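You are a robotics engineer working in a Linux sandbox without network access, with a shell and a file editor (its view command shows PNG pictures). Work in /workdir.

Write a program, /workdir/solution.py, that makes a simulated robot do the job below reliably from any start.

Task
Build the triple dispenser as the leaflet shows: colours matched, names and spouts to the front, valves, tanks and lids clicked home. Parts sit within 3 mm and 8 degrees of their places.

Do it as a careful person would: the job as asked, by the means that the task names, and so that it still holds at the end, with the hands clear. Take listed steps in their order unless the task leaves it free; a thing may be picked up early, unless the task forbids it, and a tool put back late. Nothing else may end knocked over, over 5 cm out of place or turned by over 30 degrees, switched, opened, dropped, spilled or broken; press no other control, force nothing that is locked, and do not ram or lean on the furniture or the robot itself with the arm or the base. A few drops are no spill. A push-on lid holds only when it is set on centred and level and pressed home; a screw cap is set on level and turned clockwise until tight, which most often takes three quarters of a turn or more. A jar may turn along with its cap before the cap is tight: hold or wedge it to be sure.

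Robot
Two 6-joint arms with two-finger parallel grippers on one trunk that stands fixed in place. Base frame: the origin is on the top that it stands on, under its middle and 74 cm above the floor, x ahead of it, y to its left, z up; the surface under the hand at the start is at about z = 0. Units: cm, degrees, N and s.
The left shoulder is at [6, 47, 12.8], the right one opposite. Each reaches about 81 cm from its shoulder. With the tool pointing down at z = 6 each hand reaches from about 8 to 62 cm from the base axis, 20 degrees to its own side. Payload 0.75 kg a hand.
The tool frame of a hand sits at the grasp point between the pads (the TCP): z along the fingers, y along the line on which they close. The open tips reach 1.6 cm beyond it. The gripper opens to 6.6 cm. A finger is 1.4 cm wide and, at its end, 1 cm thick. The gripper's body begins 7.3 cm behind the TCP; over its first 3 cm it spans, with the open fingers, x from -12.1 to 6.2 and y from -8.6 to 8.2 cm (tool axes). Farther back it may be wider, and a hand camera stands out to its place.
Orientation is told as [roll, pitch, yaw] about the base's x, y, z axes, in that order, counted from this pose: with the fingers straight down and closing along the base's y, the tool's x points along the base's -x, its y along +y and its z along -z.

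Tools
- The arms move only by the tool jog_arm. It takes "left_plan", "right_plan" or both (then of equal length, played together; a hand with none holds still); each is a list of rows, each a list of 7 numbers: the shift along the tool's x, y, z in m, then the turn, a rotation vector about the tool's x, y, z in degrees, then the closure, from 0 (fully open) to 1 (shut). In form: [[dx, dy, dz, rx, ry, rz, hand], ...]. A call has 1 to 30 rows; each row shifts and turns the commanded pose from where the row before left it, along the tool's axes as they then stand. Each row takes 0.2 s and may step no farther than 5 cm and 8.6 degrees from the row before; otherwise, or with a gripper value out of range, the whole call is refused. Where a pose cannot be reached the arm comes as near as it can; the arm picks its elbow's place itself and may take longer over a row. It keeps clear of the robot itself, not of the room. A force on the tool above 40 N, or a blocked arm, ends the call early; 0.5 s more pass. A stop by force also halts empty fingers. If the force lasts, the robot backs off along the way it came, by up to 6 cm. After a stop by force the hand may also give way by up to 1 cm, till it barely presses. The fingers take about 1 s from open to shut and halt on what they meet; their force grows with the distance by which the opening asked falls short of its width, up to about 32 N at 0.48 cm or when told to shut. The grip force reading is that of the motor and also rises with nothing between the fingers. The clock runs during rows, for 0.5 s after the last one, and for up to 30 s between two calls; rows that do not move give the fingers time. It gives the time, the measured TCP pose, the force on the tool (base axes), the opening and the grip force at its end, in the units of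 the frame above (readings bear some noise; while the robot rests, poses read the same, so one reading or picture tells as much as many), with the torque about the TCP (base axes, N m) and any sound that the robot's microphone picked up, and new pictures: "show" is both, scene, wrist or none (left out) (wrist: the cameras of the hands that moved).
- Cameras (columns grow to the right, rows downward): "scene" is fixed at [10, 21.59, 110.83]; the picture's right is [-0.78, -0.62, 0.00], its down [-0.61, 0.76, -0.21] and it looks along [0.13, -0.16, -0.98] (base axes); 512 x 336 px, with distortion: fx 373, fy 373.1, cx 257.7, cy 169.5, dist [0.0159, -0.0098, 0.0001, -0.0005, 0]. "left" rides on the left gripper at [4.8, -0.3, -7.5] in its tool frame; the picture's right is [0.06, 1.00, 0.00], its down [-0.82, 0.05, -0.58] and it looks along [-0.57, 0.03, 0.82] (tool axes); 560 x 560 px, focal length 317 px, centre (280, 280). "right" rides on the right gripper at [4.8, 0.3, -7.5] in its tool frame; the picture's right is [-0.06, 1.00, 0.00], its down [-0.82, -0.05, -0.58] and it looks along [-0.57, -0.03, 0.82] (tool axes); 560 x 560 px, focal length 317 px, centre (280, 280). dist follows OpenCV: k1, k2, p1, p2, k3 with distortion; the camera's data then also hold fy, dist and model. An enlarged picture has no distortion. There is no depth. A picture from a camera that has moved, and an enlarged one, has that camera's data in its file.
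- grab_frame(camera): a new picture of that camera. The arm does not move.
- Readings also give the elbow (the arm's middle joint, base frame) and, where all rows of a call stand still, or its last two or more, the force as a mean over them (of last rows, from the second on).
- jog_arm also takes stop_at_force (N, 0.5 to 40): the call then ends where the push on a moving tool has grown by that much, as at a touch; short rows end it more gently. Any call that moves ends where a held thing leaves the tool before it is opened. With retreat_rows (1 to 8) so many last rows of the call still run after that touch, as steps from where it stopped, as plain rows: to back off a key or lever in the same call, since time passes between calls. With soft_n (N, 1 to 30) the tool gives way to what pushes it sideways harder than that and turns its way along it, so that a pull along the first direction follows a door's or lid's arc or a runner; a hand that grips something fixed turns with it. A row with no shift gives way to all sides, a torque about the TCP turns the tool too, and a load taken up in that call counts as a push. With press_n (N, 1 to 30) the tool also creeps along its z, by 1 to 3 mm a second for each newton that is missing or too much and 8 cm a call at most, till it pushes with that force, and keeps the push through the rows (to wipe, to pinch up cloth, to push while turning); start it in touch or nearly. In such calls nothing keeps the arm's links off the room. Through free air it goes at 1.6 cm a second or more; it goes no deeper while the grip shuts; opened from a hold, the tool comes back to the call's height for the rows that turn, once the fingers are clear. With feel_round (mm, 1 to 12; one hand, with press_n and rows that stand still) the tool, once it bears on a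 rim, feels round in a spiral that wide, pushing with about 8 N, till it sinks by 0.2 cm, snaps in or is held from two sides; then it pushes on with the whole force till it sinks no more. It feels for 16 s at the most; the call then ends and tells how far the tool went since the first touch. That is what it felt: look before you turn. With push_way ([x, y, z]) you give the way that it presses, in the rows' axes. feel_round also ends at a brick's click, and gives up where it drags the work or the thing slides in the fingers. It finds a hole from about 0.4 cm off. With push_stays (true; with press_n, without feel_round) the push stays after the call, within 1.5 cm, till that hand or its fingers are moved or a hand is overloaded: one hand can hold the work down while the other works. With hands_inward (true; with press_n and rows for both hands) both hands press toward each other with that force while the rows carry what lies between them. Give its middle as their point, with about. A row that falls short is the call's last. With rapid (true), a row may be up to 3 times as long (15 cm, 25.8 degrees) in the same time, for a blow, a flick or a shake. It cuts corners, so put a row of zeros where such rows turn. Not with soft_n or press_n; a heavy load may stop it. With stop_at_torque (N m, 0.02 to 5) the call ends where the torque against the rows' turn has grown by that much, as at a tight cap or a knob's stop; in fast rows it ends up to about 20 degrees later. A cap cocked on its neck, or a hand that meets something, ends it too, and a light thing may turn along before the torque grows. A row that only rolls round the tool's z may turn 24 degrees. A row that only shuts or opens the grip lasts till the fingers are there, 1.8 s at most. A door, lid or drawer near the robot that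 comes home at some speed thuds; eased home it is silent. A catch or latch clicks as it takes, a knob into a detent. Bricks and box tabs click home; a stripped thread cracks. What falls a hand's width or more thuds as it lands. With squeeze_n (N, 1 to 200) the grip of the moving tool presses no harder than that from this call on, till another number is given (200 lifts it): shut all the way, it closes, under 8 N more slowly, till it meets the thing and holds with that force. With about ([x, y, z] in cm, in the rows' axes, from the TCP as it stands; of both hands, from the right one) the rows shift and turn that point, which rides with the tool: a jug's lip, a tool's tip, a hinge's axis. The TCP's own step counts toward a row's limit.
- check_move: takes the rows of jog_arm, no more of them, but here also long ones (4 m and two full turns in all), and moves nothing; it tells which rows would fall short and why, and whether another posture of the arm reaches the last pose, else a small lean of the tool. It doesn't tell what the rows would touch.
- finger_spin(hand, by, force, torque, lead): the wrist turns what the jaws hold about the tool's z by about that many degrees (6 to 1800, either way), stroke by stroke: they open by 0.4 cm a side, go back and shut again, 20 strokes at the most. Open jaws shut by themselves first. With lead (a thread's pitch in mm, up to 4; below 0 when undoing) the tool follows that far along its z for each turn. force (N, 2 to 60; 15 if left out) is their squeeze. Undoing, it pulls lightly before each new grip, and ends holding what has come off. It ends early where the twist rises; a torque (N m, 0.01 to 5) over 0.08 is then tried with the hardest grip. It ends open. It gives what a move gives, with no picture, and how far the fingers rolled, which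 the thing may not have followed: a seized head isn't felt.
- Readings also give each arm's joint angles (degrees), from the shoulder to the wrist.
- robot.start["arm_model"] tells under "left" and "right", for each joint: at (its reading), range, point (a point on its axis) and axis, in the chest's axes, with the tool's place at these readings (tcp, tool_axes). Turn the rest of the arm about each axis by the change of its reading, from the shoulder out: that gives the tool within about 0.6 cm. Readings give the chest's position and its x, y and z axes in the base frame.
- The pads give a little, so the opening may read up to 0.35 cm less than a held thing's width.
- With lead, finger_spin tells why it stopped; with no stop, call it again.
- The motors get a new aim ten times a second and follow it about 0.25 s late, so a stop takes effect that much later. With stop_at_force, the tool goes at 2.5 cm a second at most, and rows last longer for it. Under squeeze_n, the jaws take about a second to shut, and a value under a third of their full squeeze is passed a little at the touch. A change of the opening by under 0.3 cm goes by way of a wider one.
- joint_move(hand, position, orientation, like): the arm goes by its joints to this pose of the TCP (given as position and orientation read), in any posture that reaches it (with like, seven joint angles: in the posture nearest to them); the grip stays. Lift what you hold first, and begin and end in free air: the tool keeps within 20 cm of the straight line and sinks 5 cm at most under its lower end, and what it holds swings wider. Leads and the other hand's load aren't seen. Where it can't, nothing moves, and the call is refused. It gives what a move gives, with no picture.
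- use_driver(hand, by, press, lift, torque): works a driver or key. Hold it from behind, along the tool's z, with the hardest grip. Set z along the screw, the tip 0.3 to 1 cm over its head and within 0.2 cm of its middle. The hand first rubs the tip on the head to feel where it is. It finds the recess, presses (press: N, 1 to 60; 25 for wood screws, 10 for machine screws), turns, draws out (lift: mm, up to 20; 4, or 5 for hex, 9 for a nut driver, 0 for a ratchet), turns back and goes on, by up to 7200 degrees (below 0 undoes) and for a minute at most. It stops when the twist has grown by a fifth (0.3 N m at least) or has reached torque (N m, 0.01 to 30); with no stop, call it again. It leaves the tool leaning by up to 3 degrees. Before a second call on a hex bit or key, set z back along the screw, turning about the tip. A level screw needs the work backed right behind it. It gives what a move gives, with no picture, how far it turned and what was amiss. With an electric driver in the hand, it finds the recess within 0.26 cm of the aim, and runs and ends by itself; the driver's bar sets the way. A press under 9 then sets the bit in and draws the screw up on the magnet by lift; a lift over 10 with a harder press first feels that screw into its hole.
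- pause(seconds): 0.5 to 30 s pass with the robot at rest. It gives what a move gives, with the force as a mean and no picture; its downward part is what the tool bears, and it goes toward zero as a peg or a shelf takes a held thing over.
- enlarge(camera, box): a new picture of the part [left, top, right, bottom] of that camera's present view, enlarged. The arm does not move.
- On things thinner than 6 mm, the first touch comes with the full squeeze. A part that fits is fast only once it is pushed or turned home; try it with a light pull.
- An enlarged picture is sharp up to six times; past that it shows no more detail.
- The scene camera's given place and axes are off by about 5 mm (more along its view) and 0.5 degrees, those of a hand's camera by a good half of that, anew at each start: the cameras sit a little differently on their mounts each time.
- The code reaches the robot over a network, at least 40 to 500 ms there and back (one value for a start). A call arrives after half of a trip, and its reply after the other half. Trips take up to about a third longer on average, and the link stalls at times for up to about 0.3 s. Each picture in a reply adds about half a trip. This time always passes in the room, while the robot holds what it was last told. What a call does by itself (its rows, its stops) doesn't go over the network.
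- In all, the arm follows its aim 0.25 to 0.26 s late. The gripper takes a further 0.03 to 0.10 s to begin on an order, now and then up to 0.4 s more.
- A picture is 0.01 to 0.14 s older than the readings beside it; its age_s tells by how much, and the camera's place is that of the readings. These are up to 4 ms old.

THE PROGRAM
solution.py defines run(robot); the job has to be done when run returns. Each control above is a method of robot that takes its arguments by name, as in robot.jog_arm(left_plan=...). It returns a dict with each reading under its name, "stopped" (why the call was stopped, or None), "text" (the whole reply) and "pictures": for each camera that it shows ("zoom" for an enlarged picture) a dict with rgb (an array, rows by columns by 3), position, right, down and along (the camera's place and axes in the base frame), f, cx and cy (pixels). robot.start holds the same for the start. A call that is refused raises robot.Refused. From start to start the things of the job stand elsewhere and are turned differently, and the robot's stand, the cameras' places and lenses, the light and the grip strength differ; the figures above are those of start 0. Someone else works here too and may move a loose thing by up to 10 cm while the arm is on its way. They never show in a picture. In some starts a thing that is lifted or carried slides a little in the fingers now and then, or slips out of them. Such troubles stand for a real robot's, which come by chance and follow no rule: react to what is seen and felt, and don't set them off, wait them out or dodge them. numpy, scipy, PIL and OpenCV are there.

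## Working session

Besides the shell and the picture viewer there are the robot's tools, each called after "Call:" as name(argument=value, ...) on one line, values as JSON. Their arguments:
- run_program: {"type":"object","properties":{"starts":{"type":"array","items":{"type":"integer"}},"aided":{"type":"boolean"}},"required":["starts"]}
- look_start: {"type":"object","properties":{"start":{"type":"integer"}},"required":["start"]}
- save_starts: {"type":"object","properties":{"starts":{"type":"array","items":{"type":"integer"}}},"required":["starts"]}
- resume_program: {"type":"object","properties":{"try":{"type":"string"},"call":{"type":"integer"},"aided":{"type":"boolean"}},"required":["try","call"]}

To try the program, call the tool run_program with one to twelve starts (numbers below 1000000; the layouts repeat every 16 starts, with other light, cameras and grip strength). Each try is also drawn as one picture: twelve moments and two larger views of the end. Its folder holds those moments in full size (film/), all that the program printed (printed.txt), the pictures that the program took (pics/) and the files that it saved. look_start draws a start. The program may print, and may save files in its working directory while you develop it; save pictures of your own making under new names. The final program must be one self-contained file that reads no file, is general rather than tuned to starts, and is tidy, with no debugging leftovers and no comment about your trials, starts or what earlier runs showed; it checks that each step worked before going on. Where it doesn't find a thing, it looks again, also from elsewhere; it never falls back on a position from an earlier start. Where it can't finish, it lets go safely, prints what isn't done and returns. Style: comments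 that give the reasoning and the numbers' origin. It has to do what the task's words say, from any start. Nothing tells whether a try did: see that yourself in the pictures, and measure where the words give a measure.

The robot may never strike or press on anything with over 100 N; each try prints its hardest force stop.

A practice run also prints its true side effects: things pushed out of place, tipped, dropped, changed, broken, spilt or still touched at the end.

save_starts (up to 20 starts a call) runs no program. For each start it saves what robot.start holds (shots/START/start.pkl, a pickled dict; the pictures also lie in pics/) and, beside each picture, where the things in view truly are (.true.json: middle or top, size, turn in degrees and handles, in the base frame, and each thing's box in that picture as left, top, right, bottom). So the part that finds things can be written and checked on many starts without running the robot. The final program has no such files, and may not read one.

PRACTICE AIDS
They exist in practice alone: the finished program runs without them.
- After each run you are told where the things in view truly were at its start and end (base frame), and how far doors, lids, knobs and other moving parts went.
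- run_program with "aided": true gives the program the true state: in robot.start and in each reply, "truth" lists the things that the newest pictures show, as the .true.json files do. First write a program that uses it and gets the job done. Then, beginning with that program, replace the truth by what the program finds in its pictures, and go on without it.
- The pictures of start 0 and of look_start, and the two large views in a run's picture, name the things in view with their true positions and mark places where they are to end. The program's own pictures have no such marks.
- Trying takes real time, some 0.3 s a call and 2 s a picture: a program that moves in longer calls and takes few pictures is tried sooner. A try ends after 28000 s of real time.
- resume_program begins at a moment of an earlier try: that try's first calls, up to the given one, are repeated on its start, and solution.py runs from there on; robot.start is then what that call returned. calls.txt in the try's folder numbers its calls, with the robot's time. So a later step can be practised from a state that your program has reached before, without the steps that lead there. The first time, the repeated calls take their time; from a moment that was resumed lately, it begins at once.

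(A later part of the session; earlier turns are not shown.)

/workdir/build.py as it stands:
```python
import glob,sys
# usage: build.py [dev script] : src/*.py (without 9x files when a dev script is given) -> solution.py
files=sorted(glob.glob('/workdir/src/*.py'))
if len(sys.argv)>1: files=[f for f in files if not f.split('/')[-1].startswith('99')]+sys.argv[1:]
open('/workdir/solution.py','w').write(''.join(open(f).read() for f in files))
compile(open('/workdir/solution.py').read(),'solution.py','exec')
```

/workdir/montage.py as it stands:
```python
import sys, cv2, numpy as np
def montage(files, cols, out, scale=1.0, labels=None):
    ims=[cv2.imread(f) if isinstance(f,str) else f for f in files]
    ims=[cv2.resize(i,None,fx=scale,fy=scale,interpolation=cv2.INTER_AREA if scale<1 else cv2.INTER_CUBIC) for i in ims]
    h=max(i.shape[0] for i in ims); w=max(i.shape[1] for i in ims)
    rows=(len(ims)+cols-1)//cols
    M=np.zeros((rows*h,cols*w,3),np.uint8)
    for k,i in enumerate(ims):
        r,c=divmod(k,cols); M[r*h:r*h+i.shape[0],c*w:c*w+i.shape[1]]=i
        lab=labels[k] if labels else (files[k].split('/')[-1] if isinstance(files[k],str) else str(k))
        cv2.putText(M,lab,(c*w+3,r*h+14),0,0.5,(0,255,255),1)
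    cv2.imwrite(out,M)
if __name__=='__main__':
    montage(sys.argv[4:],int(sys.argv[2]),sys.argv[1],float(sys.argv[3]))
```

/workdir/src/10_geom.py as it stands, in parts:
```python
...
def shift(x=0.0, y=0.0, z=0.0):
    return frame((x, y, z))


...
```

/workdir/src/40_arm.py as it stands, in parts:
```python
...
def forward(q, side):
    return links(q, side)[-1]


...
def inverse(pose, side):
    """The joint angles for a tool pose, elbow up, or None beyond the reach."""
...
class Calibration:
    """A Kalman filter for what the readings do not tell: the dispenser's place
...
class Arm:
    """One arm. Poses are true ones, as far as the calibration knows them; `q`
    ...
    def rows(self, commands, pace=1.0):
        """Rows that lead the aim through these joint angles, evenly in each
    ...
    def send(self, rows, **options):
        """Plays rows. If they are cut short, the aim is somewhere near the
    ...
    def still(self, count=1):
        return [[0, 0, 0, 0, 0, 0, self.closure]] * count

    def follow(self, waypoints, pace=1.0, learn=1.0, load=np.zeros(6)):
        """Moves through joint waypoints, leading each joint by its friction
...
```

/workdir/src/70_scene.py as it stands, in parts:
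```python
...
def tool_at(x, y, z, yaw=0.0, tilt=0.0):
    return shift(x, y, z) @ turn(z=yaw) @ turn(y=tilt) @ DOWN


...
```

Call:
run_program(starts=[12,3,5,9], aided=true)

```text
start 12: the program ran to its end; ended at 399 s after 283 calls; force stops 0; side effects: none; picture: runs/014_start12/film.png
truly, at the start (base frame, cm): name plate middle [17.5, 3.0, 1.2], turned -28.0 degrees; rubber seal middle [25.0, 48.5, 0.5], turned 35.0 degrees; strainer middle [50.3, 24.6, 1.5], turned -146.0 degrees; name plate middle [54.1, -11.5, 1.2], turned -109.0 degrees; rubber seal middle [43.5, 23.2, 0.5], turned -110.0 degrees; strainer middle [45.4, 1.8, 1.5], turned -66.0 degrees; name plate middle [23.6, -10.6, 1.2], turned -144.0 degrees; rubber seal middle [21.0, 21.3, 0.5], turned -178.0 degrees; strainer middle [35.1, -21.1, 1.5], turned -72.0 degrees; dosing valve middle [21.7, 37.0, 2.6], turned -4.0 degrees; dispenser tank middle [57.3, 36.2, 4.0], turned -86.0 degrees; tank lid middle [50.7, -29.9, 1.2], turned -25.0 degrees; dosing valve middle [30.9, 30.5, 2.6], turned -103.0 degrees; dispenser tank middle [54.5, 47.3, 4.0], turned -63.0 degrees; tank lid middle [31.9, -9.7, 1.2], turned -67.0 degrees; dosing valve middle [30.3, 39.6, 2.6], turned -79.0 degrees
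truly, at the end (base frame, cm): name plate middle [17.5, 3.0, 1.2], turned -28.0 degrees; rubber seal middle [25.0, 48.5, 0.5], turned 35.0 degrees; strainer middle [36.5, 1.5, 14.1], turned -173.0 degrees; name plate middle [54.1, -11.5, 1.2], turned -109.0 degrees; rubber seal middle [43.5, 23.2, 0.5], turned -110.0 degrees; strainer middle [45.4, 1.8, 1.5], turned -66.0 degrees; name plate middle [27.3, 1.5, 1.8], turned -90.0 degrees; strainer middle [35.1, -21.1, 1.5], turned -72.0 degrees; dosing valve middle [21.7, 37.0, 2.6], turned -4.0 degrees; dispenser tank middle [57.3, 36.2, 4.0], turned -86.0 degrees; tank lid middle [50.7, -29.9, 1.2], turned -25.0 degrees; dosing valve middle [30.9, 30.5, 2.6], turned -103.0 degrees; dispenser tank middle [54.5, 47.3, 4.0], turned -63.0 degrees; tank lid middle [31.9, -9.7, 1.2], turned -67.0 degrees; dosing valve middle [35.2, 1.5, 5.4], turned -90.0 degrees; dispenser tank middle [36.5, 1.5, 10.4], turned -156.0 degrees
base [36.53  9.86 -0.06 -0.47] n 18 extra [('blue plate', 3), ('orange plate', 4), ('seal', 3), ('blue plate', 7), ('strainer', 13), ('orange plate', 4)]
orange cpu 13.691806282000002
the orange plate is not where it was
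plate [] [([27.3, 1.5, 1.8], -90.0, 0, [0.6, 3.0])]
valve ['snap'] [([35.2, 1.5, 5.4], -90.0, 0, [2.8, 8.0])]
seal [] [([36.5, 1.6, 6.9], -177.0, 0, [6.4, 7.3])]
tank ['pop', 'snap'] []
strainer ['snap'] [([36.5, 1.5, 14.2], -172.0, 0, [12.7, 15.7])]
lid ['snap'] []

start 3: the program ran to its end; ended at 425 s after 308 calls; force stops 0; side effects: none; picture: runs/014_start3/film.png
truly, at the start (base frame, cm): name plate middle [25.9, -28.7, 1.2], turned 62.0 degrees; strainer middle [20.1, 6.1, 1.5], turned -56.0 degrees; name plate middle [51.5, -9.8, 1.2], turned 132.0 degrees; rubber seal middle [37.2, 27.1, 0.5], turned 146.0 degrees; strainer middle [46.7, 18.3, 1.5], turned -60.0 degrees; name plate middle [51.8, -3.0, 1.2], turned -152.0 degrees; rubber seal middle [38.0, 34.9, 0.5], turned 89.0 degrees; strainer middle [56.8, -18.5, 1.5], turned 5.0 degrees; dosing valve middle [19.6, 38.5, 2.6], turned -64.0 degrees; dispenser tank middle [47.5, 38.3, 4.0], turned -104.0 degrees; tank lid middle [43.1, -30.0, 1.2], turned 62.0 degrees; dosing valve middle [28.7, 29.0, 2.6], turned -72.0 degrees; dispenser tank middle [34.8, 54.8, 4.0], turned -98.0 degrees; tank lid middle [43.9, -4.4, 1.2], turned -117.0 degrees; dosing valve middle [36.1, 41.7, 2.6], turned -74.0 degrees; dispenser tank middle [45.2, 26.7, 4.0], turned -104.0 degrees
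truly, at the end (base frame, cm): name plate middle [25.9, -28.7, 1.2], turned 62.0 degrees; strainer middle [36.4, 1.6, 14.1], turned -88.0 degrees; name plate middle [51.5, -9.8, 1.2], turned 132.0 degrees; rubber seal middle [37.2, 27.1, 0.5], turned 146.0 degrees; strainer middle [46.7, 18.3, 1.5], turned -60.0 degrees; name plate middle [27.3, 1.5, 1.8], turned -91.0 degrees; rubber seal middle [38.0, 34.9, 0.5], turned 89.0 degrees; strainer middle [56.8, -18.5, 1.5], turned 5.0 degrees; dosing valve middle [19.6, 38.5, 2.6], turned -64.0 degrees; dispenser tank middle [47.5, 38.3, 4.0], turned -104.0 degrees; tank lid middle [43.1, -30.0, 1.2], turned 62.0 degrees; dosing valve middle [28.7, 29.0, 2.6], turned -72.0 degrees; dispenser tank middle [34.8, 54.8, 4.0], turned -98.0 degrees; tank lid middle [43.9, -4.4, 1.2], turned -117.0 degrees; dosing valve middle [35.2, 1.5, 5.4], turned -90.0 degrees; dispenser tank middle [36.5, 1.6, 10.4], turned -140.0 degrees
base [36.85  9.79 -0.   -0.12] n 18 extra [('green lid', 3), ('strainer', 14)]
orange cpu 17.037392099999998
plate [] [([27.3, 1.5, 1.8], -91.0, 0, [0.6, 3.0])]
valve ['snap'] [([35.2, 1.5, 5.4], -90.0, 0, [2.8, 8.0])]
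seal ['pop'] [([36.5, 1.5, 7.0], 89.0, 0, [6.5, 7.4])]
tank ['snap', 'pop'] [([36.5, 1.5, 10.5], -140.0, 0, [6.5, 14.5])]
strainer ['snap'] [([36.4, 1.6, 14.1], -88.0, 0, [12.6, 15.6])]
lid ['snap', 'pop'] []

start 5: the program ran to its end; ended at 421 s after 273 calls; force stops 0; side effects: none; picture: runs/014_start5/film.png
truly, at the start (base frame, cm): name plate middle [14.1, -26.2, 1.2], turned -143.0 degrees; rubber seal middle [17.3, 15.7, 0.5], turned -140.0 degrees; strainer middle [17.5, -2.9, 1.5], turned -115.0 degrees; name plate middle [45.7, -29.6, 1.2], turned -103.0 degrees; rubber seal middle [50.7, 24.9, 0.5], turned -133.0 degrees; strainer middle [51.9, -5.5, 1.5], turned 165.0 degrees; name plate middle [54.3, -13.4, 1.2], turned 102.0 degrees; rubber seal middle [19.4, 24.3, 0.5], turned 120.0 degrees; strainer middle [60.3, -12.2, 1.5], turned -9.0 degrees; dosing valve middle [19.7, 40.0, 2.6], turned -124.0 degrees; dispenser tank middle [45.4, 39.7, 4.0], turned -64.0 degrees; tank lid middle [29.3, -22.6, 1.2], turned 87.0 degrees; dosing valve middle [30.4, 30.7, 2.6], turned -94.0 degrees; dispenser tank middle [51.0, 51.0, 4.0], turned -111.0 degrees; tank lid middle [32.2, -13.1, 1.2], turned -77.0 degrees; dosing valve middle [32.5, 44.5, 2.6], turned 21.0 degrees
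truly, at the end (base frame, cm): name plate middle [14.1, -26.2, 1.2], turned -143.0 degrees; rubber seal middle [17.3, 15.7, 0.5], turned -140.0 degrees; name plate middle [27.2, 10.0, 1.8], turned -90.0 degrees; strainer middle [51.9, -5.5, 1.5], turned 165.0 degrees; name plate middle [54.3, -13.4, 1.2], turned 102.0 degrees; strainer middle [60.3, -12.2, 1.5], turned -9.0 degrees; dosing valve middle [19.7, 40.0, 2.6], turned -124.0 degrees; dispenser tank middle [45.4, 39.7, 4.0], turned -64.0 degrees; tank lid middle [29.3, -22.6, 1.2], turned 87.0 degrees; dosing valve middle [35.2, 10.0, 5.4], turned -90.0 degrees; dispenser tank middle [36.5, 10.1, 10.4], turned -159.0 degrees; tank lid middle [36.5, 10.1, 14.8], turned -61.0 degrees; dosing valve middle [32.5, 44.5, 2.6], turned 21.0 degrees; dispenser tank middle [51.1, 32.0, 4.0], turned -96.0 degrees; tank lid middle [37.7, -21.9, 1.2], turned -14.0 degrees; dispenser leaflet middle [66.7, 15.8, 13.3], turned -91.0 degrees
solution.py:834: RuntimeWarning: Mean of empty slice.
  target = np.argwhere(blob).mean(0)[::-1]
  ret = um.true_divide(
solution.py:851: RuntimeWarning: invalid value encountered in scalar divide
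  trials.append(((shape & blob).sum() / (shape | blob).sum(), part))
base [36.22 10.12 -0.08  0.71] n 18 extra [('orange plate', 4), ('seal', 1), ('green plate', 3), ('strainer', 3)]
green cpu 10.278487982999998
plate [] [([27.2, 10.0, 1.8], -90.0, 0, [0.6, 3.0])]
valve ['snap'] [([35.2, 10.0, 5.4], -90.0, 0, [2.8, 8.0])]
seal [] [([36.5, 10.0, 6.9], 135.0, 0, [6.4, 7.3])]
tank ['pop', 'snap', 'snap'] [([36.5, 10.0, 10.4], -159.0, 0, [6.4, 14.4])]
strainer ['pop'] [([36.5, 10.0, 14.1], -104.0, 0, [12.6, 15.6])]
lid ['snap', 'pop', 'snap'] [([36.5, 10.1, 14.8], -61.0, 0, [13.6, 16.0])]

start 9: the program crashed; ended at 229 s after 131 calls; force stops 0; side effects: none; picture: runs/014_start9/film.png
truly, at the start (base frame, cm): name plate middle [12.8, -19.1, 1.2], turned 150.0 degrees; rubber seal middle [25.1, 43.2, 0.5], turned -89.0 degrees; strainer middle [23.0, -6.3, 1.5], turned 94.0 degrees; name plate middle [14.9, 11.2, 1.2], turned 158.0 degrees; rubber seal middle [37.8, 20.8, 0.5], turned -171.0 degrees; strainer middle [25.0, -24.3, 1.5], turned 62.0 degrees; name plate middle [51.0, -26.4, 1.2], turned 9.0 degrees; rubber seal middle [53.1, 44.7, 0.5], turned -74.0 degrees; strainer middle [42.0, 10.0, 1.5], turned -102.0 degrees; dosing valve middle [28.5, 54.3, 2.6], turned 157.0 degrees; dispenser tank middle [52.1, 38.6, 4.0], turned -4.0 degrees; tank lid middle [41.5, -30.6, 1.2], turned -176.0 degrees; dosing valve middle [17.6, 36.0, 2.6], turned -80.0 degrees; dispenser tank middle [40.4, 49.9, 4.0], turned -109.0 degrees; tank lid middle [41.0, -4.8, 1.2], turned -107.0 degrees; dosing valve middle [28.2, 36.2, 2.6], turned -57.0 degrees
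truly, at the end (base frame, cm): name plate middle [12.8, -19.1, 1.2], turned 150.0 degrees; rubber seal middle [25.1, 43.2, 0.5], turned -89.0 degrees; strainer middle [23.0, -6.3, 1.5], turned 94.0 degrees; name plate middle [22.0, 15.0, 1.9], turned -90.0 degrees; rubber seal middle [37.8, 20.8, 0.5], turned -171.0 degrees; strainer middle [25.0, -24.3, 1.5], turned 62.0 degrees; name plate middle [51.0, -26.4, 1.2], turned 9.0 degrees; rubber seal middle [53.1, 44.7, 0.5], turned -74.0 degrees; strainer middle [42.0, 10.0, 1.5], turned -102.0 degrees; dosing valve middle [28.5, 54.3, 2.6], turned 157.0 degrees; dispenser tank middle [52.1, 38.6, 4.0], turned -4.0 degrees; tank lid middle [41.5, -30.6, 1.2], turned -176.0 degrees; dosing valve middle [17.6, 36.0, 2.6], turned -80.0 degrees; dispenser tank middle [40.4, 49.9, 4.0], turned -109.0 degrees; tank lid middle [41.0, -4.8, 1.2], turned -107.0 degrees; dosing valve middle [28.2, 36.2, 2.6], turned -57.0 degrees
base [31.69 15.13 -0.1   0.3 ] n 18 extra [('blue lid', 6), ('blue plate', 7), ('green plate', 12), ('blue valve', 5), ('seal', 5)]
green cpu 11.639349943999996
plate [] [([22.0, 15.0, 1.9], -90.0, 56, [0.6, 3.1])]
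the fingers did not close on the green valve
the fingers did not close on the green valve
the fingers did not close on the green valve
Traceback (most recent call last):
  File "solution.py", line 1437, in run
    b.insert(move.side,local); arm.grip(6.6)
    ~~~~~~~~^^^^^^^^^^^^^^^^^
  File "solution.py", line 1334, in insert
    seat = SEATS[part.kind]
                 ^^^^^^^^^
AttributeError: 'NoneType' object has no attribute 'kind'
```

```bash
cd /workdir; grep -v "^      fit" runs/014_start3/detail.txt | cut -c1-130 | sed 's/  */ /g'
```

```text
blue [('right', 7.1), ('left', 1.9), ('left', 0.0), ('left', 0.0), ('left', 0.0), (None, inf)]
green [(None, inf), ('left', 1.9), ('left', 0.0), ('left', 0.0), ('left', 0.0), ('left', 2.0)]
orange [('right', 5.4), ('left', 2.1), ('left', 0.5), ('left', 0.8), ('left', 1.4), ('right', 1.6)]
== orange plate right [ 12.56 -12.56 89.36] 89.88024081589782
picked w 1.28 [-0.21 0.01 -0.31 0.16 -0.61 -0.14]
q [ 63.05 30.99 84.28 9.24 50.75 -31.8 ]
at t126 [0.06 0.01 2.14] [ 0.24 -0.11 -0.3 ] F [0.9 1.5 1.9] w 1.28 
seen t126 [-0.16 -0.14 2.26] [-0.17 1.78 1.03] F [0.9 1.5 1.9] w 1.28 
ready t128 [0.01 0.16 1.36] [-0.03 0.13 0.07] F [0.9 1.4 2. ] w 1.28 
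ready t130 [-0.02 0.09 1.17] [-0.04 0.12 0.04] F [0.7 1.7 2.2] w 1.28 
ready t131 [-0.1 -0.05 1.03] [-0.34 0.32 0.01] F [0.5 1.4 1.2] w 1.28 
ready t132 [-0.05 -0.14 0.77] [-0.64 0.12 0.14] F [-0.4 -0.1 1.2] w 1.28 
ENTER t133 [0.04 0.13 0.64] [ 0.16 -0.09 0.21] F [0.3 0.7 2.8] w 1.28 
JAM t133 [-0.02 0.11 0.61] [ 0.26 -0.17 0.19] F [0.3 0.7 2.8] w 1.28 
at t137 [-0.29 -0.13 2.02] [-0.2 0.08 0.01] F [0.9 1.7 2.2] w 1.28 
seen t137 [-0.42 -0.23 2.05] [-0.93 0.93 1.57] F [0.9 1.7 2.2] w 1.28 
ready t140 [-0. 0.03 1.32] [ 0.09 0.18 -0.18] F [0.9 1.5 2.1] w 1.28 
ENTER t141 [-0. 0.05 0.63] [ 0.08 -0.14 0.16] F [-0.5 -1.1 8.6] w 1.28 
JAM t141 [-0.07 0.02 0.61] [ 0.07 -0.27 0.21] F [-0.5 -1.1 8.6] w 1.28 
at t145 [0.02 0.1 2.2 ] [ 1.02 -0.41 -0.05] F [ 3.1 6.6 -0.5] w 1.28 
seen t145 [0.09 0.06 2.14] [-0.19 -2.06 -1.9 ] F [ 3.1 6.6 -0.5] w 1.28 
ready t147 [-0.02 -0.07 1.22] [ 0.06 -0.06 -0.02] F [0.5 1.5 2. ] w 1.28 
ready t149 [-0.03 -0.15 0.99] [-0.05 0.03 -0.11] F [0. 0.2 1.5] w 1.28 
ready t150 [0.16 0.04 1. ] [ 0.66 -0.08 -0.09] F [0. 0.9 1.8] w 1.28 
ready t151 [ 0.15 -0.13 0.82] [-0.05 -0.26 -0.02] F [-1.5 -3. 1.2] w 1.28 
ENTER t152 [ 0.09 -0.04 0.65] [ 0.14 0.02 -0.15] F [-2.5 -8.2 10.2] w 1.28 
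JAM t152 [ 0.03 -0.08 0.6 ] [ 0.09 -0.09 -0.13] F [-2.5 -8.2 10.2] w 1.28 
at t156 [-0.18 -0.05 1.85] [-0.19 0.17 -0.27] F [0.6 1.2 1.7] w 1.28 
seen t156 [-0.32 -0.09 1.87] [0.66 2.49 0.69] F [0.6 1.2 1.7] w 1.28 
ready t159 [-0.05 0.11 1.49] [0.05 0.32 0.15] F [0.8 1.6 1.8] w 1.28 
ready t160 [-0.14 -0.17 1.11] [-0.48 0.02 0.13] F [1.4 2. 2.1] w 1.28 
ready t161 [-0.19 -0.07 1.12] [-0.18 0.12 0.04] F [ 0.5 -0.3 1.6] w 1.28 
ready t162 [-0.03 0.08 1.02] [ 0.51 0.01 -0.15] F [0.6 1.2 1.7] w 1.28 
ENTER t164 [-0.01 -0.07 0.6 ] [-0. -0.29 0.04] F [0.6 0.3 5.3] w 1.28 
down t165 [-0.01 -0.07 0.6 ] [-0.01 -0.29 -0.06] F [-2. -4.1 13.8] w 1.28 
 3 t166 [-0.01 -0.06 0.6 ] [ 0.19 -0.39 -0.01] F [0.8 1.7 9.1] w 1.28 
eased t167 [-0.01 -0.06 0.6 ] [ 0.19 -0.39 -0.01] F [2. 4.2 6.7] w 1.28 
seen t167 [-0.07 -0.06 0.59] [ 0.22 -0.49 0. ] F [2. 4.2 6.7] w 1.28 
opened t170 [-0.49 0.01 0.6 ] [ 0.01 -0.11 0.13] F [-2.9 0.1 8.4] w 2.54 
placed [-0.42 -0.56 0.58 -0.61 1.83 0.35]
== orange valve left [0. 0. 0.] -0.29102063670267964
picked w 4.55 [-0.06 -0. -0.05 -0.03 -0.19 -0.1 ]
q [-55.97 44.72 53.58 0. 81.7 -55.68]
at t196 [-0.03 0.09 1.86] [-0.01 -0.1 -0.17] F [ 6.6 -9.7 -0.1] w 4.55 
seen t196 [-0.05 0.15 1.83] [ 0.65 -0.18 -0.21] F [ 6.6 -9.7 -0.1] w 4.55 
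ready t199 [-0.22 0.03 1.08] [ 0.12 0. -0.24] F [ 1.5 -3. 1.8] w 4.55 
ready t200 [-0.11 0.05 1.02] [-0.28 0.3 0.15] F [ 0.7 -2.1 1.7] w 4.55 
ready t201 [0.15 0.07 0.69] [-0.27 -0.41 0.23] F [ 2.4 -3.1 1.7] w 4.55 
ready t203 [-0.07 0.08 0.65] [-0.19 0.06 -0.09] F [ 1.1 -1.3 0.6] w 4.55 
ENTER t204 [0.07 0.11 0.52] [-0.09 -0.34 -0.06] F [ 1.3 -1.7 1.6] w 4.55 
JAM t204 [0.03 0.1 0.46] [-0.02 -0.24 -0. ] F [ 1.3 -1.7 1.6] w 4.55 
at t208 [-0.3 0.04 2.02] [-0.82 -0.12 0.08] F [ 6.1 -9.8 -0.2] w 4.55 
seen t208 [-0.25 0.07 2.05] [-0.99 -0.56 0.06] F [ 6.1 -9.8 -0.2] w 4.55 
ready t211 [0.12 0.15 0.85] [-0.51 -0.65 -0.35] F [-1.4 2. 0.3] w 4.55 
ready t213 [0.06 0.12 0.39] [-0.19 -0.33 0.06] F [-4.9 8.6 -1.1] w 4.55 
ready t214 [0.03 0.07 0.39] [-0.29 -0.23 0.06] F [-1.4 4. 0.6] w 4.55 
ready t215 [0.05 0.01 0.42] [-0.39 -0.23 0.05] F [-0.9 3.6 0.9] w 4.55 
ENTER t216 [ 0.06 -0.11 0.38] [-0.68 -0.43 0.17] F [ 2.5 -0.4 8.1] w 4.55 
down t217 [ 0.09 -0.01 0.05] [-0.7 -0.46 0.02] F [ 3.1 -0.7 3.5] w 4.55 
 3 t218 [0.1 0.02 0. ] [-0.69 -0.45 0.13] F [ 6.3 -5.4 7.8] w 4.55 snap
eased t220 [ 0.1 0. -0.02] [-0.69 -0.55 0.13] F [ 6. -5.5 8.8] w 4.55 
seen t220 [-0. 0.03 -0.09] [-0.24 0.57 0.23] F [ 6. -5.5 8.8] w 4.55 
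opened t223 [-0.32 -0.1 -0.2 ] [-0.09 0.69 0.12] F [ 2.4 -3.2 2.5] w 5.8 
placed [-0.04 -0.04 -0.19 0.1 1.82 -0.08]
== seal left [0. 0. 0.] -59.83422328966851
picked w 2.48 [ 0.08 -0.02 -0.04 -0.54 -0.08 -0.56]
q [-55.99 43.78 50.34 0. 85.88 3.85]
at t248 [-0.03 0.02 2.74] [-0.04 -0.31 -0.06] F [ 6.7 -10.4 1.5] w 2.48 
seen t248 [-0.07 0.1 2.71] [ 0.14 -0.14 0.03] F [ 6.7 -10.4 1.5] w 2.48 
ready t251 [0.09 0.08 1.91] [ 0.38 0.38 -0.01] F [-1.7 2. 0.6] w 2.48 
ready t252 [0.2 0.14 1.81] [0.69 0.12 0.47] F [-1.7 2.7 1.2] w 2.48 
ready t254 [-0.05 -0.03 1.7 ] [ 0.42 0.53 -0.09] F [ 1.8 -1.9 2.1] w 2.48 
ready t255 [ 0.02 -0.01 1.43] [ 0.37 0.38 -0.15] F [ 6.1 -8. 7.4] w 2.48 
ENTER t256 [ 0.05 -0.03 1.42] [ 0.47 0.21 -0.16] F [0.7 0.1 2. ] w 2.48 
JAM t256 [-0.01 0.02 1.39] [ 0.57 0.39 -0.07] F [0.7 0.1 2. ] w 2.48 
at t260 [-0.12 -0.05 3.05] [-0.2 -0.06 -0.13] F [ 6.5 -10.1 1.7] w 2.48 
seen t260 [-0.12 -0.02 3.03] [-0.12 0.08 -0.11] F [ 6.5 -10.1 1.7] w 2.48 
ready t264 [ 0. -0.08 2.11] [-0.03 -0.02 -0.15] F [ 1.3 -2.6 2.7] w 2.48 
ready t265 [-0.22 0.25 1.53] [ 0.84 0.48 -0.03] F [ 2.7 -4.3 3.6] w 2.48 snap
ready t266 [ 0.01 -0.11 1.52] [-0.12 -0.07 0.04] F [ 1.4 -2.2 2.8] w 2.48 
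ready t267 [ 0.04 -0.06 1.36] [-0.13 -0.08 -0.03] F [ 6.4 -10.3 6.7] w 2.48 
ENTER t268 [ 0.07 -0.06 1.29] [-0.13 -0.08 -0.02] F [ 5.1 -7.8 5.2] w 2.48 
down t270 [ 0.07 -0.04 0.95] [-0.22 -0.13 0.04] F [ 3.2 -5. 2.9] w 2.48 
down t271 [ 0.08 -0.07 0.8 ] [-0.22 -0.13 0.06] F [ 1.8 -2.4 2.6] w 2.48 
down t272 [ 0.08 -0.07 0.49] [-0.23 -0.13 0.1 ] F [ 4.4 -4.6 3.6] w 2.48 
down t273 [ 0.07 -0.09 0.39] [-0.31 -0.18 0.12] F [ 2.3 -2.4 2.7] w 2.48 
 3 t274 [-0.07 0.14 0.27] [ 0.29 0.16 -0.01] F [ 1.7 -1.2 1.5] w 2.48 pop
eased t276 [-0.13 0.23 0.26] [ 0.49 0.4 -0.03] F [0.2 0.8 0.9] w 2.48 
seen t276 [-0.17 0.27 0.24] [ 0.63 0.39 -0.01] F [0.2 0.8 0.9] w 2.48 
opened t279 [-0.2 0.32 0.26] [ 0.8 0.54 -0.09] F [-2.4 3.9 -0.4] w 3.79 
placed [ 0.05 -0.13 -0.02 -2.13 -1.09 -60.26]
== orange tank left [ -2.09 -7.82 -29.95] -59.923979835058624
picked w 4.65 [-0.02 -0.04 -0.12 -0.32 -0.29 -0.08]
q [-55.86 35.32 56.02 -0.57 80.67 4.12]
at t300 [-0.1 -0.07 2.47] [ 0.31 0.22 -0.39] F [ 2. -3.6 1.8] w 4.7 
seen t300 [-0.19 0.09 2.59] [ 1.02 0.67 -0.34] F [ 2. -3.6 1.8] w 4.7 
ready t303 [-0.18 0.09 2.21] [ 1.11 0.72 -0.09] F [ 2.5 -4. 2. ] w 4.66 
ready t304 [0.1 0.03 2.02] [0.84 0.56 0.05] F [-2.8 3.8 -1. ] w 4.66 
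ready t306 [ 0.22 -0.05 1.83] [0.66 0.46 0.08] F [ 2.3 -3.5 1.8] w 4.66 
ready t307 [-0.14 0.27 1.76] [1.48 1.05 0. ] F [-1.3 2.3 -0.8] w 4.66 
ENTER t308 [ 0.17 -0.22 1.33] [0.49 0.38 0.05] F [ 2.6 -3. 2.4] w 4.66 
down t309 [ 0.27 -0.2 1.04] [ 0.59 -0.02 -0.05] F [ 2.3 -2.6 2.5] w 4.66 
down t310 [ 0.18 -0.21 0.81] [ 0.62 0.1 -0.34] F [ 1.5 -2.8 2.9] w 4.66 
down t312 [ 0.16 -0.28 0.68] [0.39 0.33 0.05] F [-0.5 1.1 4.2] w 4.66 snap
eased t313 [ 0.22 -0.36 0.67] [0.3 0.28 0.04] F [-1.9 3.8 2.1] w 4.66 pop
seen t313 [ 0.22 -0.4 0.58] [-0.15 0.07 0.2 ] F [-1.9 3.8 2.1] w 4.66 pop
opened t316 [ 0.31 -0.56 0.6 ] [-0.46 -0.13 0.17] F [-1. 1.6 0.3] w 6.06 
placed [ 0.08 -0.11 -0.06 -0.13 0.49 -30.03]
== strainer left [ -6.28 -15.17 -44.7 ] -74.88867103490466
picked w 4.47 [-0. -0.01 -0.08 -0.09 0.35 -0.04]
q [-53.89 28.52 62.91 -5.91 73.67 21.92]
at t343 [ 0.13 -0.02 3.16] [ 0.13 0.22 -0.41] F [ 1. -2. 2.5] w 4.47 
seen t343 [0.01 0.12 3.17] [ 0.59 0.39 -0.65] F [ 1. -2. 2.5] w 4.47 
ready t346 [0.06 0.11 2.18] [ 0.65 0.55 -0.17] F [ 1.8 -2.6 2.6] w 4.47 
ready t347 [0.07 0.02 1.98] [0.56 0.57 0.35] F [ 1. -0.8 1.3] w 4.47 
ready t348 [-0.37 0.12 1.84] [ 1.13 1.12 -0.08] F [-0.8 1.7 -0.5] w 4.47 
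ready t349 [ 0.11 -0.11 1.92] [ 0.47 0.02 -0.19] F [-1.5 1.6 0.3] w 4.47 
ENTER t350 [ 0.2 -0.11 1.82] [ 0.34 0.09 -0.1 ] F [ 1.1 -2.2 2.8] w 4.47 
JAM t350 [ 0.17 -0.04 1.8 ] [ 0.43 0.08 -0.1 ] F [ 1.1 -2.2 2.8] w 4.47 
at t355 [0.06 0.04 3.37] [-0.01 -0.29 0.44] F [ 5.8 -8.4 2.6] w 4.47 
seen t355 [0.02 0.09 3.36] [ 0. -0.28 0.42] F [ 5.8 -8.4 2.6] w 4.47 
ready t358 [-0.25 0.05 2.19] [ 0.05 0.27 -0.22] F [ 1.3 -2.4 2.7] w 4.47 
ready t360 [ 0.03 -0.04 2.02] [-0.21 0.1 0.04] F [ 0.9 -1.6 2.8] w 4.47 
ready t361 [-0.06 0.19 1.83] [ 0.33 0.35 -0.01] F [-1.3 2. -0.1] w 4.47 
ready t362 [ 0.15 -0.06 1.9 ] [-0.27 -0.11 0.11] F [ 0.8 -0.5 1.7] w 4.47 
ENTER t363 [ 0.13 -0. 1.57] [-0.06 -0.15 -0.03] F [ 1.9 -1.6 2.7] w 4.47 
down t364 [ 0.02 -0.09 1.14] [-0.06 -0.15 -0.08] F [ 1.6 -2.1 3. ] w 4.47 
down t366 [-0.02 -0.08 0.78] [ 0.01 -0.03 -0.06] F [ 1.6 -2.5 3. ] w 4.47 
down t367 [-0.02 -0.06 0.38] [ 0.01 -0.03 -0.01] F [ 1.5 -2. 2.6] w 4.47 
down t368 [ 0.01 -0.12 0.29] [-0.09 -0.05 0.01] F [ 1.1 -1.7 2.5] w 4.47 
 3 t369 [-0.15 0.06 0.09] [0.31 0.36 0.02] F [-1.3 1.8 2.8] w 4.47 snap
eased t370 [-0.2 0.12 0.12] [0.5 0.42 0. ] F [-2.2 3.7 0.2] w 4.47 
seen t370 [-0.15 0.17 0.1 ] [0.56 0.46 0.08] F [-2.2 3.7 0.2] w 4.47 
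opened t374 [-0.18 0.1 0.06] [0.54 0.5 0.02] F [ 1.7 -2.3 2.3] w 5.86 
placed [ -0.11 -0.02 0.01 -0.11 0.3 -30.23]
== orange lid right [ 12.56 -12.56 89.36] 59.823167050554204
picked w 5.29 [-0.16 0.01 -0.13 0.15 -0.13 -0.16]
q [57.23 33.4 55.44 0.74 75.18 -2.68]
at t401 [-0.08 0.09 3.41] [-0.5 0.22 0.41] F [-5.1 -8.4 -3. ] w 5.29 
seen t401 [-0.14 0.07 3.42] [-0.66 0.4 0.58] F [-5.1 -8.4 -3. ] w 5.29 
ready t404 [ 0.04 -0.08 1.97] [-1.06 0.86 0.12] F [1.7 3.1 2.3] w 5.29 
ready t405 [ 0.03 -0.07 1.93] [-1.03 0.96 -0.15] F [1.3 2.2 2.1] w 5.29 
ready t406 [0.04 0.04 1.79] [-1.37 0.6 -0.09] F [-4.7 -8. -3. ] w 5.29 
ready t408 [0.01 0.06 1.7 ] [-1.46 0.65 -0.08] F [2. 2.9 2.1] w 5.29 
ENTER t409 [-0.1 0.09 1.68] [-1.3 1.11 -0.13] F [0.2 0.5 1.4] w 5.29 
down t410 [0.06 0.14 1.67] [-1.05 0.86 0.32] F [0.6 1.7 3.4] w 5.29 
 3 t411 [-0.07 -0.01 1.4 ] [-1.54 1.26 -0.03] F [-0.6 -1.4 0.3] w 5.29 
 6 t412 [-0.08 -0.01 1. ] [-1.95 1.5 0.28] F [-0.8 -1.9 0.5] w 5.29 
 9 t413 [-0.12 -0.1 0.16] [-2.67 1.94 -0.25] F [1.1 0.2 2.6] w 5.29 
 12 t415 [-0.02 -0.02 -0.07] [-2.69 1.84 0.11] F [1.4 1. 6.1] w 5.29 snap
eased t416 [ 0.1 0.1 -0.02] [-2.72 1.73 0.42] F [-4.6 -7.9 -2. ] w 5.29 pop
seen t416 [ 0.03 0.12 -0.04] [-1.18 0.6 0.63] F [-4.6 -7.9 -2. ] w 5.29 pop
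opened t419 [ 0.14 0.29 -0.05] [-0.89 0.49 0.69] F [1.4 2.3 2.2] w 6.59 
placed [ -0. 0.07 -0.01 -0.64 0.41 -29.8 ]
```

```bash
cd /workdir && sed -n '100,104p' runs/014_start3/calls.txt | cut -c1-600; ls runs/014_start3 | grep -v jpg; cat runs/013_*/printed.txt | cut -c1-900; grep -c . runs/013_*/detail.txt; grep "^s1 \|^small\|^repeat" runs/013_*/detail.txt | sed 's/  */ /g'
```

```text
100 167.1 s jog_arm
101 167.2 s grab_frame
102 167.9 s enlarge
103 170.0 s jog_arm
104 171.6 s jog_arm
calls.txt
detail.txt
film
film.png
pics
printed.txt
solution.py
s1 [-0.24 -0.04  0.19  0.43 -0.13 -0.08  0.02  0.06  0.06] [0.01 0.07 0.1  0.   0.1  0.04 0.02 0.01 0.06]
s1long [-0.14 -0.7   0.45  0.26 -0.33 -0.19  0.07  0.04 -0.4 ] [0.02 0.07 0.18 0.   0.11 0.04 0.03 0.02 0.09]
s4 [-0.14 -0.7  -0.53  0.44  0.26  0.11 -0.05 -0.03 -0.9 ] [0.02 0.09 0.25 0.   0.18 0.04 0.04 0.02 0.08]
s12 [-0.19  0.26 -1.12  0.37  0.11 -0.42 -0.33  0.04 -0.34] [0.02 0.06 0.26 0.03 0.17 0.02 0.04 0.01 0.11]
small [-0.13  0.9  -1.19  0.25 -0.2   0.18 -0.49  0.03  0.19] [0.02 0.08 0.23 0.03 0.15 0.04 0.03 0.01 0.09]
big [-0.13  1.37 -1.07  0.16 -0.37 -0.04 -0.53  0.07  0.68] [0.01 0.06 0.15 0.   0.04 0.01 0.05 0.01 0.07]
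clock: 189.3
left_position: [56.34, 58.42, 11.81]
left_orientation: [-0.2, 0.1, 13.2]
left_contact_force: [4.1, 2.0, 1.7]
left_mean force: [2.69, 0.89, 1.89]
left_wrist_torque: [-0.04, 0.17, -0.02]
left_grip_width: 6.59
left_grip_force: 0.1
left_joint angles: [-12.9, 34.2, 0.0, 60.7, 0.2, 85.3, 0.2]
left_elbow: [27.07, 51.83, 34.17]
right_position: [28.99, -0.02, 21.98]
right_orientation: [-1.0, 0.2, 0.1]
right_contact_force: [0.6, -0.3, -0.1]
right_mean force: [0.16, -0.17, 0.04]
right_wrist_torque: [-0.01, -0.02, -0.02]
right_grip_width: 6.59
right_grip_force: 0.0
right_joint angles: [64.0, 43.1, 0.0, 24.9, -0.3, 113.0, 63.8]
right_elbow: [16.94, -24.61, 30.68]
left joints allow a turn about the tool's z of: [170.0, -170.0]
chest position: [0.0, 0.0, 12.79]
chest axes: [[1.0, 0.0, 0.0], [0.0, 1.0, 0.0], [0.0, 0.0, 1.0]]
87
s1 cmd [33.92 47.38 98.42] e [ 0.33 -0.36 -0.05] d [-0.15 0.1 0.11] [-0.4 0.2 1.3]
s1 cmd [33.85 48.09 97.78] e [ 0.3 -0.67 0.3 ] d [-0.11 0.08 -0.08] [2.3 0.8 2.7]
s1 cmd [33.79 48.78 97.16] e [ 0.19 -0.43 0.18] d [-0.08 0.09 -0.06] [1.4 0.6 2.2]
s1 cmd [33.73 49.45 96.54] e [ 0.08 -0.22 0.06] d [-0.05 0.09 -0.04] [2.4 0.7 2.6]
s1 cmd [33.69 50.1 95.94] e [ 0.14 -0.18 0.07] d [-0.04 0.07 0.03] [2. 0.7 2.7]
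s1 cmd [33.66 50.73 95.34] e [ 0.01 0.01 -0.09] d [-0.03 0.07 0.01] [2.4 0.3 2.6]
s1 cmd [33.63 51.35 94.74] e [-0.02 -0.01 0.06] d [ 0.02 0.07 -0.03] [2. 0.6 2.7]
s1 cmd [33.62 51.95 94.16] e [-0.1 0.23 -0.11] d [0.04 0.07 0.03] [1.2 0.2 2.4]
s1 cmd [33.62 52.53 93.58] e [-0.09 0.26 -0.14] d [0.04 0.05 0.05] [1.9 0.4 2.6]
s1 cmd [33.62 53.1 93.01] e [-0.16 0.43 -0.24] d [0.06 0.05 0.08] [2. 0.2 2.4]
s1 cmd [33.63 53.65 92.44] e [-0.08 0.35 -0.24] d [0.03 0.07 0.11] [1.9 0.5 2.6]
s1 cmd [33.65 54.19 91.89] e [-0.15 0.33 -0.16] d [0.06 0.05 0.04] [1.9 0.8 2.8]
s1 cmd [33.68 54.72 91.33] e [-0.04 0.42 -0.25] d [0.05 0.06 0.18] [1.5 0.8 2.5]
s1 cmd [33.71 55.23 90.79] e [-0.02 0.49 -0.35] d [0.05 0.03 0.24] [2. 0.6 2.5]
small cmd [34.4 46.59 97.93] e [ 1.17 -1.23 -0.01] d [-0.46 0.01 0.41] [-7.5 -2. -2.4]
small cmd [34.37 46.84 97.72] e [ 1.15 -1.04 -0.18] d [-0.47 0.01 0.49] [-4.1 -0.6 -0.7]
small cmd [34.35 47.08 97.51] e [ 1.06 -0.74 -0.39] d [-0.45 0.02 0.57] [ 0.1 -0.1 1.6]
small cmd [34.32 47.31 97.29] e [ 0.98 -0.51 -0.65] d [-0.47 0.02 0.62] [ 0. -0.1 1.9]
small cmd [34.3 47.55 97.08] e [ 1.06 -0.74 -0.39] d [-0.45 0.04 0.57] [2.3 0.1 2.8]
small cmd [34.27 47.78 96.87] e [ 0.99 -1.07 -0.19] d [-0.46 0.02 0.33] [3.2 0.4 2.6]
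small cmd [34.25 48.02 96.66] e [ 0.86 -1.07 -0.27] d [-0.48 0.03 0.22] [3.3 0.6 2.6]
small cmd [34.23 48.24 96.45] e [ 0.93 -1.25 -0.14] d [-0.49 0.03 0.18] [4.1 0.8 2.9]
small cmd [34.21 48.47 96.25] e [ 0.84 -1.02 -0.29] d [-0.47 0.04 0.22] [1.3 0.4 1.7]
small cmd [34.19 48.7 96.04] e [ 0.86 -1.34 -0.1 ] d [-0.5 0.03 0.08] [4.4 1.4 2.8]
small cmd [34.17 48.92 95.84] e [ 0.87 -1.57 0.03] d [-0.52 0.04 -0.04] [4.8 0.8 2.8]
small cmd [34.16 49.14 95.63] e [ 0.9 -1.74 0.07] d [-0.56 0.03 -0.1 ] [5.1 1. 2.6]
small cmd [34.14 49.36 95.43] e [ 0.89 -1.57 -0.09] d [-0.57 0.03 -0.02] [1.6 0.5 1.6]
small cmd [34.13 49.57 95.23] e [ 0.74 -1.22 -0.19] d [-0.49 0.05 0.03] [4.1 1.1 2.6]
repeat cmd [35.39 59.04 85.2 ] e [ 1.57 -1.43 -0.11] d [-0.57 0.06 0.68] [1.3 0.5 2.1]
repeat cmd [35.39 59.04 85.2 ] e [ 1.53 -1.02 -0.38] d [-0.5 0.07 0.86] [0.3 0.3 2. ]
repeat cmd [35.39 59.04 85.2 ] e [ 1.48 -1.36 -0.2 ] d [-0.57 0.05 0.64] [1. 0.4 2. ]
repeat cmd [35.39 59.04 85.2 ] e [ 1.44 -1.05 -0.26] d [-0.47 0.07 0.76] [0.6 0.2 2.2]
repeat cmd [35.39 59.04 85.2 ] e [ 1.4 -1.19 -0.18] d [-0.5 0.05 0.65] [0.9 0.3 2.4]
repeat cmd [35.39 59.04 85.2 ] e [ 1.43 -1.74 0.04] d [-0.64 0.07 0.39] [2.4 0.4 2.1]
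repeat cmd [35.39 59.04 85.2 ] e [ 1.29 -1.27 -0.19] d [-0.54 0.07 0.51] [1.4 0.1 2. ]
repeat cmd [35.39 59.04 85.2 ] e [ 1.36 -1.76 -0.07] d [-0.69 0.04 0.32] [2.7 0.9 1.9]
```

```bash
cd /workdir
cat > dev/e11.py <<'EOF'
def run(robot):
    side='left'; arm=Arm(robot,side,Calibration()); D=[]
    def rec(t): D.append(dict(tag=t,cmd=arm.command.copy(),q=arm.q.copy(),r={k:v for k,v in arm.reply.items() if k.startswith('left') or k=='clock'}))
    for name,(r,z,tilt) in dict(far=(54,6,0),mid=(45,12,0),near=(33,6,0)).items():
        P=tool_at(6+r*np.cos(.1),47+r*np.sin(.1),z+8,6,tilt)
        arm.follow([inverse(shift(z=6)@P,side)]); arm.follow([inverse(P,side)]); rec(name+' go')
        out=np.array([np.cos(.1),np.sin(.1),0]); tan=np.array([-out[1],out[0],0]); up=np.array([0,0,1.])
        def go(t,*ds):
            C=forward(arm.command,side); qs=[]
            for d in ds: C=shift(*d)@C; qs.append(inverse(C,side))
            arm.send((arm.rows(qs) if qs else [])+arm.still(5)); rec(name+' '+t)
        for k in range(6): go('still')
        for k in range(14): go('out',out*.03)
        for k in range(14): go('in',-out*.05)
        for k in range(12): go('tan',tan*.02)
        for k in range(12): go('tanback',-tan*.03)
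        for k in range(10): go('updown',up*2,-up*2)
        for k in range(8): go('side',tan*1.5,-tan*1.5)
        for k in range(10): go('down',-up*.3)
    pickle.dump(D,open('d.pkl','wb'))
EOF
python3 build.py dev/dlib.py dev/e11.py; grep -v "^      fit" runs/014_start9/detail.txt | cut -c1-130 | sed 's/  */ /g' | head -50; python3 montage.py v/a.png 4 0.75 $(ls runs/014_start9/o0*.jpg | tail -16)
```

```text
blue [(None, inf), ('left', 2.1), ('left', 0.0), ('left', 0.0), ('left', 0.0), (None, inf)]
green [('left', 2.8), ('left', 1.9), ('left', 0.0), ('left', 0.0), ('left', 0.0), ('left', 1.8)]
orange [('right', 3.8), ('left', 1.9), ('left', 0.0), ('left', 0.0), ('left', 0.0), ('right', 2.1)]
== green plate left [ -0. -0. -90.] -89.70315306514375
picked w 1.28 [-0.04 0. -0.16 0.08 -0.12 -0.12]
q [-62.67 11.42 115.1 0. 53.48 27.03]
at t134 [0.03 0.03 2.01] [-0.01 0.38 0.19] F [ 0.8 -0.9 2.2] w 1.28 
seen t134 [0.02 0.13 2.01] [0.05 0.29 0.02] F [ 0.8 -0.9 2.2] w 1.28 
ready t137 [ 0.04 -0.04 1.46] [0.28 0.01 0.02] F [ 1.1 -0.2 1.8] w 1.28 
ready t139 [-0.08 -0.05 1.21] [-0.03 -0.09 -0.09] F [ 0.7 -1.1 2. ] w 1.28 
ready t140 [-0.05 -0. 1.17] [-0.03 -0.09 -0.09] F [-0. -0.8 2.5] w 1.28 
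ready t141 [-0. -0.01 1.1 ] [-0.13 -0.09 -0.1 ] F [ 0.2 -1.2 2.8] w 1.28 
ENTER t142 [ 0.01 -0.02 0.74] [-0.26 -0.18 0.39] F [-0.6 1.9 16. ] w 1.28 
JAM t142 [-0.36 0.36 0.51] [ 1.61 1.98 -0.37] F [-0.6 1.9 16. ] w 1.28 
at t147 [-0.02 -0.07 2.18] [-0.42 0.07 0.1 ] F [ 3.4 -4.9 -1.4] w 1.28 
seen t147 [0.04 0.01 2.17] [-0.37 -0.05 0.07] F [ 3.4 -4.9 -1.4] w 1.28 
ready t151 [-0. 0.07 1.3 ] [ 0.06 -0.06 0.1 ] F [ 0.7 -1. 2.4] w 1.28 
ready t152 [-0.08 0.11 1.16] [ 0.36 0.06 -0.01] F [0.3 0.3 2.2] w 1.28 
ready t153 [-0.09 -0.17 1.17] [-0.45 0.12 0.05] F [-0.2 -0.3 2.1] w 1.28 
ready t155 [0.09 0.12 1.07] [ 0.27 -0.24 0.03] F [ 0.6 -0.5 1.3] w 1.28 
ENTER t156 [-0.05 -0.12 0.55] [-0.17 0.25 0.01] F [ 0.2 -0.6 4.8] w 1.28 
down t157 [ 0.03 -0.22 0.5 ] [-0.56 0.04 0.03] F [-2.3 2.3 16.6] w 1.28 
 3 t159 [-0.03 -0.16 0.49] [-0.24 -0.13 -0.63] F [ 1. -3.5 9.7] w 1.28 
eased t160 [-0.07 -0.13 0.49] [-0.14 -0.03 -0.74] F [ 0.6 -0.9 7.8] w 1.28 
seen t160 [-0.42 0.24 0.3 ] [ 1.67 1.96 -1.74] F [ 0.6 -0.9 7.8] w 1.28 
opened t164 [-0.5 0.16 0.3 ] [ 1.72 2.09 -1.72] F [-0.3 0.1 3.7] w 2.58 
placed [-0.99 -0.48 0.1 -2.87 3.29 0.14]
== green valve left [0. 0. 0.] 0.7742076104587435
== green valve left [0. 0. 0.] 0.7982163181256239
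== green valve left [0. 0. 0.] 0.7604307885956345
q [-51.2 16.87 101.45 0. 61.68 -51.96]
```

Call:
run_program(starts=[3], aided=true)

```text
start 3: the program ran to its end; ended at 478 s after 264 calls; force stops 0; side effects: none; picture: runs/015_start3/film.png
truly, at the start (base frame, cm): name plate middle [25.9, -28.7, 1.2], turned 62.0 degrees; strainer middle [20.1, 6.1, 1.5], turned -56.0 degrees; name plate middle [51.5, -9.8, 1.2], turned 132.0 degrees; rubber seal middle [37.2, 27.1, 0.5], turned 146.0 degrees; strainer middle [46.7, 18.3, 1.5], turned -60.0 degrees; name plate middle [51.8, -3.0, 1.2], turned -152.0 degrees; rubber seal middle [38.0, 34.9, 0.5], turned 89.0 degrees; strainer middle [56.8, -18.5, 1.5], turned 5.0 degrees; dosing valve middle [19.6, 38.5, 2.6], turned -64.0 degrees; dispenser tank middle [47.5, 38.3, 4.0], turned -104.0 degrees; tank lid middle [43.1, -30.0, 1.2], turned 62.0 degrees; dosing valve middle [28.7, 29.0, 2.6], turned -72.0 degrees; dispenser tank middle [34.8, 54.8, 4.0], turned -98.0 degrees; tank lid middle [43.9, -4.4, 1.2], turned -117.0 degrees; dosing valve middle [36.1, 41.7, 2.6], turned -74.0 degrees; dispenser tank middle [45.2, 26.7, 4.0], turned -104.0 degrees
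truly, at the end (base frame, cm): name plate middle [25.9, -28.7, 1.2], turned 62.0 degrees; rubber seal middle [53.4, 49.4, 0.5], turned 150.0 degrees; strainer middle [20.1, 6.1, 1.5], turned -56.0 degrees; name plate middle [51.5, -9.8, 1.2], turned 132.0 degrees; rubber seal middle [37.2, 27.1, 0.5], turned 146.0 degrees; strainer middle [46.7, 18.3, 1.5], turned -60.0 degrees; name plate middle [51.8, -3.0, 1.2], turned -152.0 degrees; rubber seal middle [38.0, 34.9, 0.5], turned 89.0 degrees; strainer middle [56.8, -18.5, 1.5], turned 5.0 degrees; dosing valve middle [19.6, 38.5, 2.6], turned -64.0 degrees; dispenser tank middle [47.5, 38.3, 4.0], turned -104.0 degrees; tank lid middle [43.1, -30.0, 1.2], turned 62.0 degrees; dosing valve middle [28.7, 29.0, 2.6], turned -72.0 degrees; dispenser tank middle [34.8, 54.8, 4.0], turned -98.0 degrees; tank lid middle [43.9, -4.4, 1.2], turned -117.0 degrees; dosing valve middle [36.1, 41.7, 2.6], turned -74.0 degrees
```

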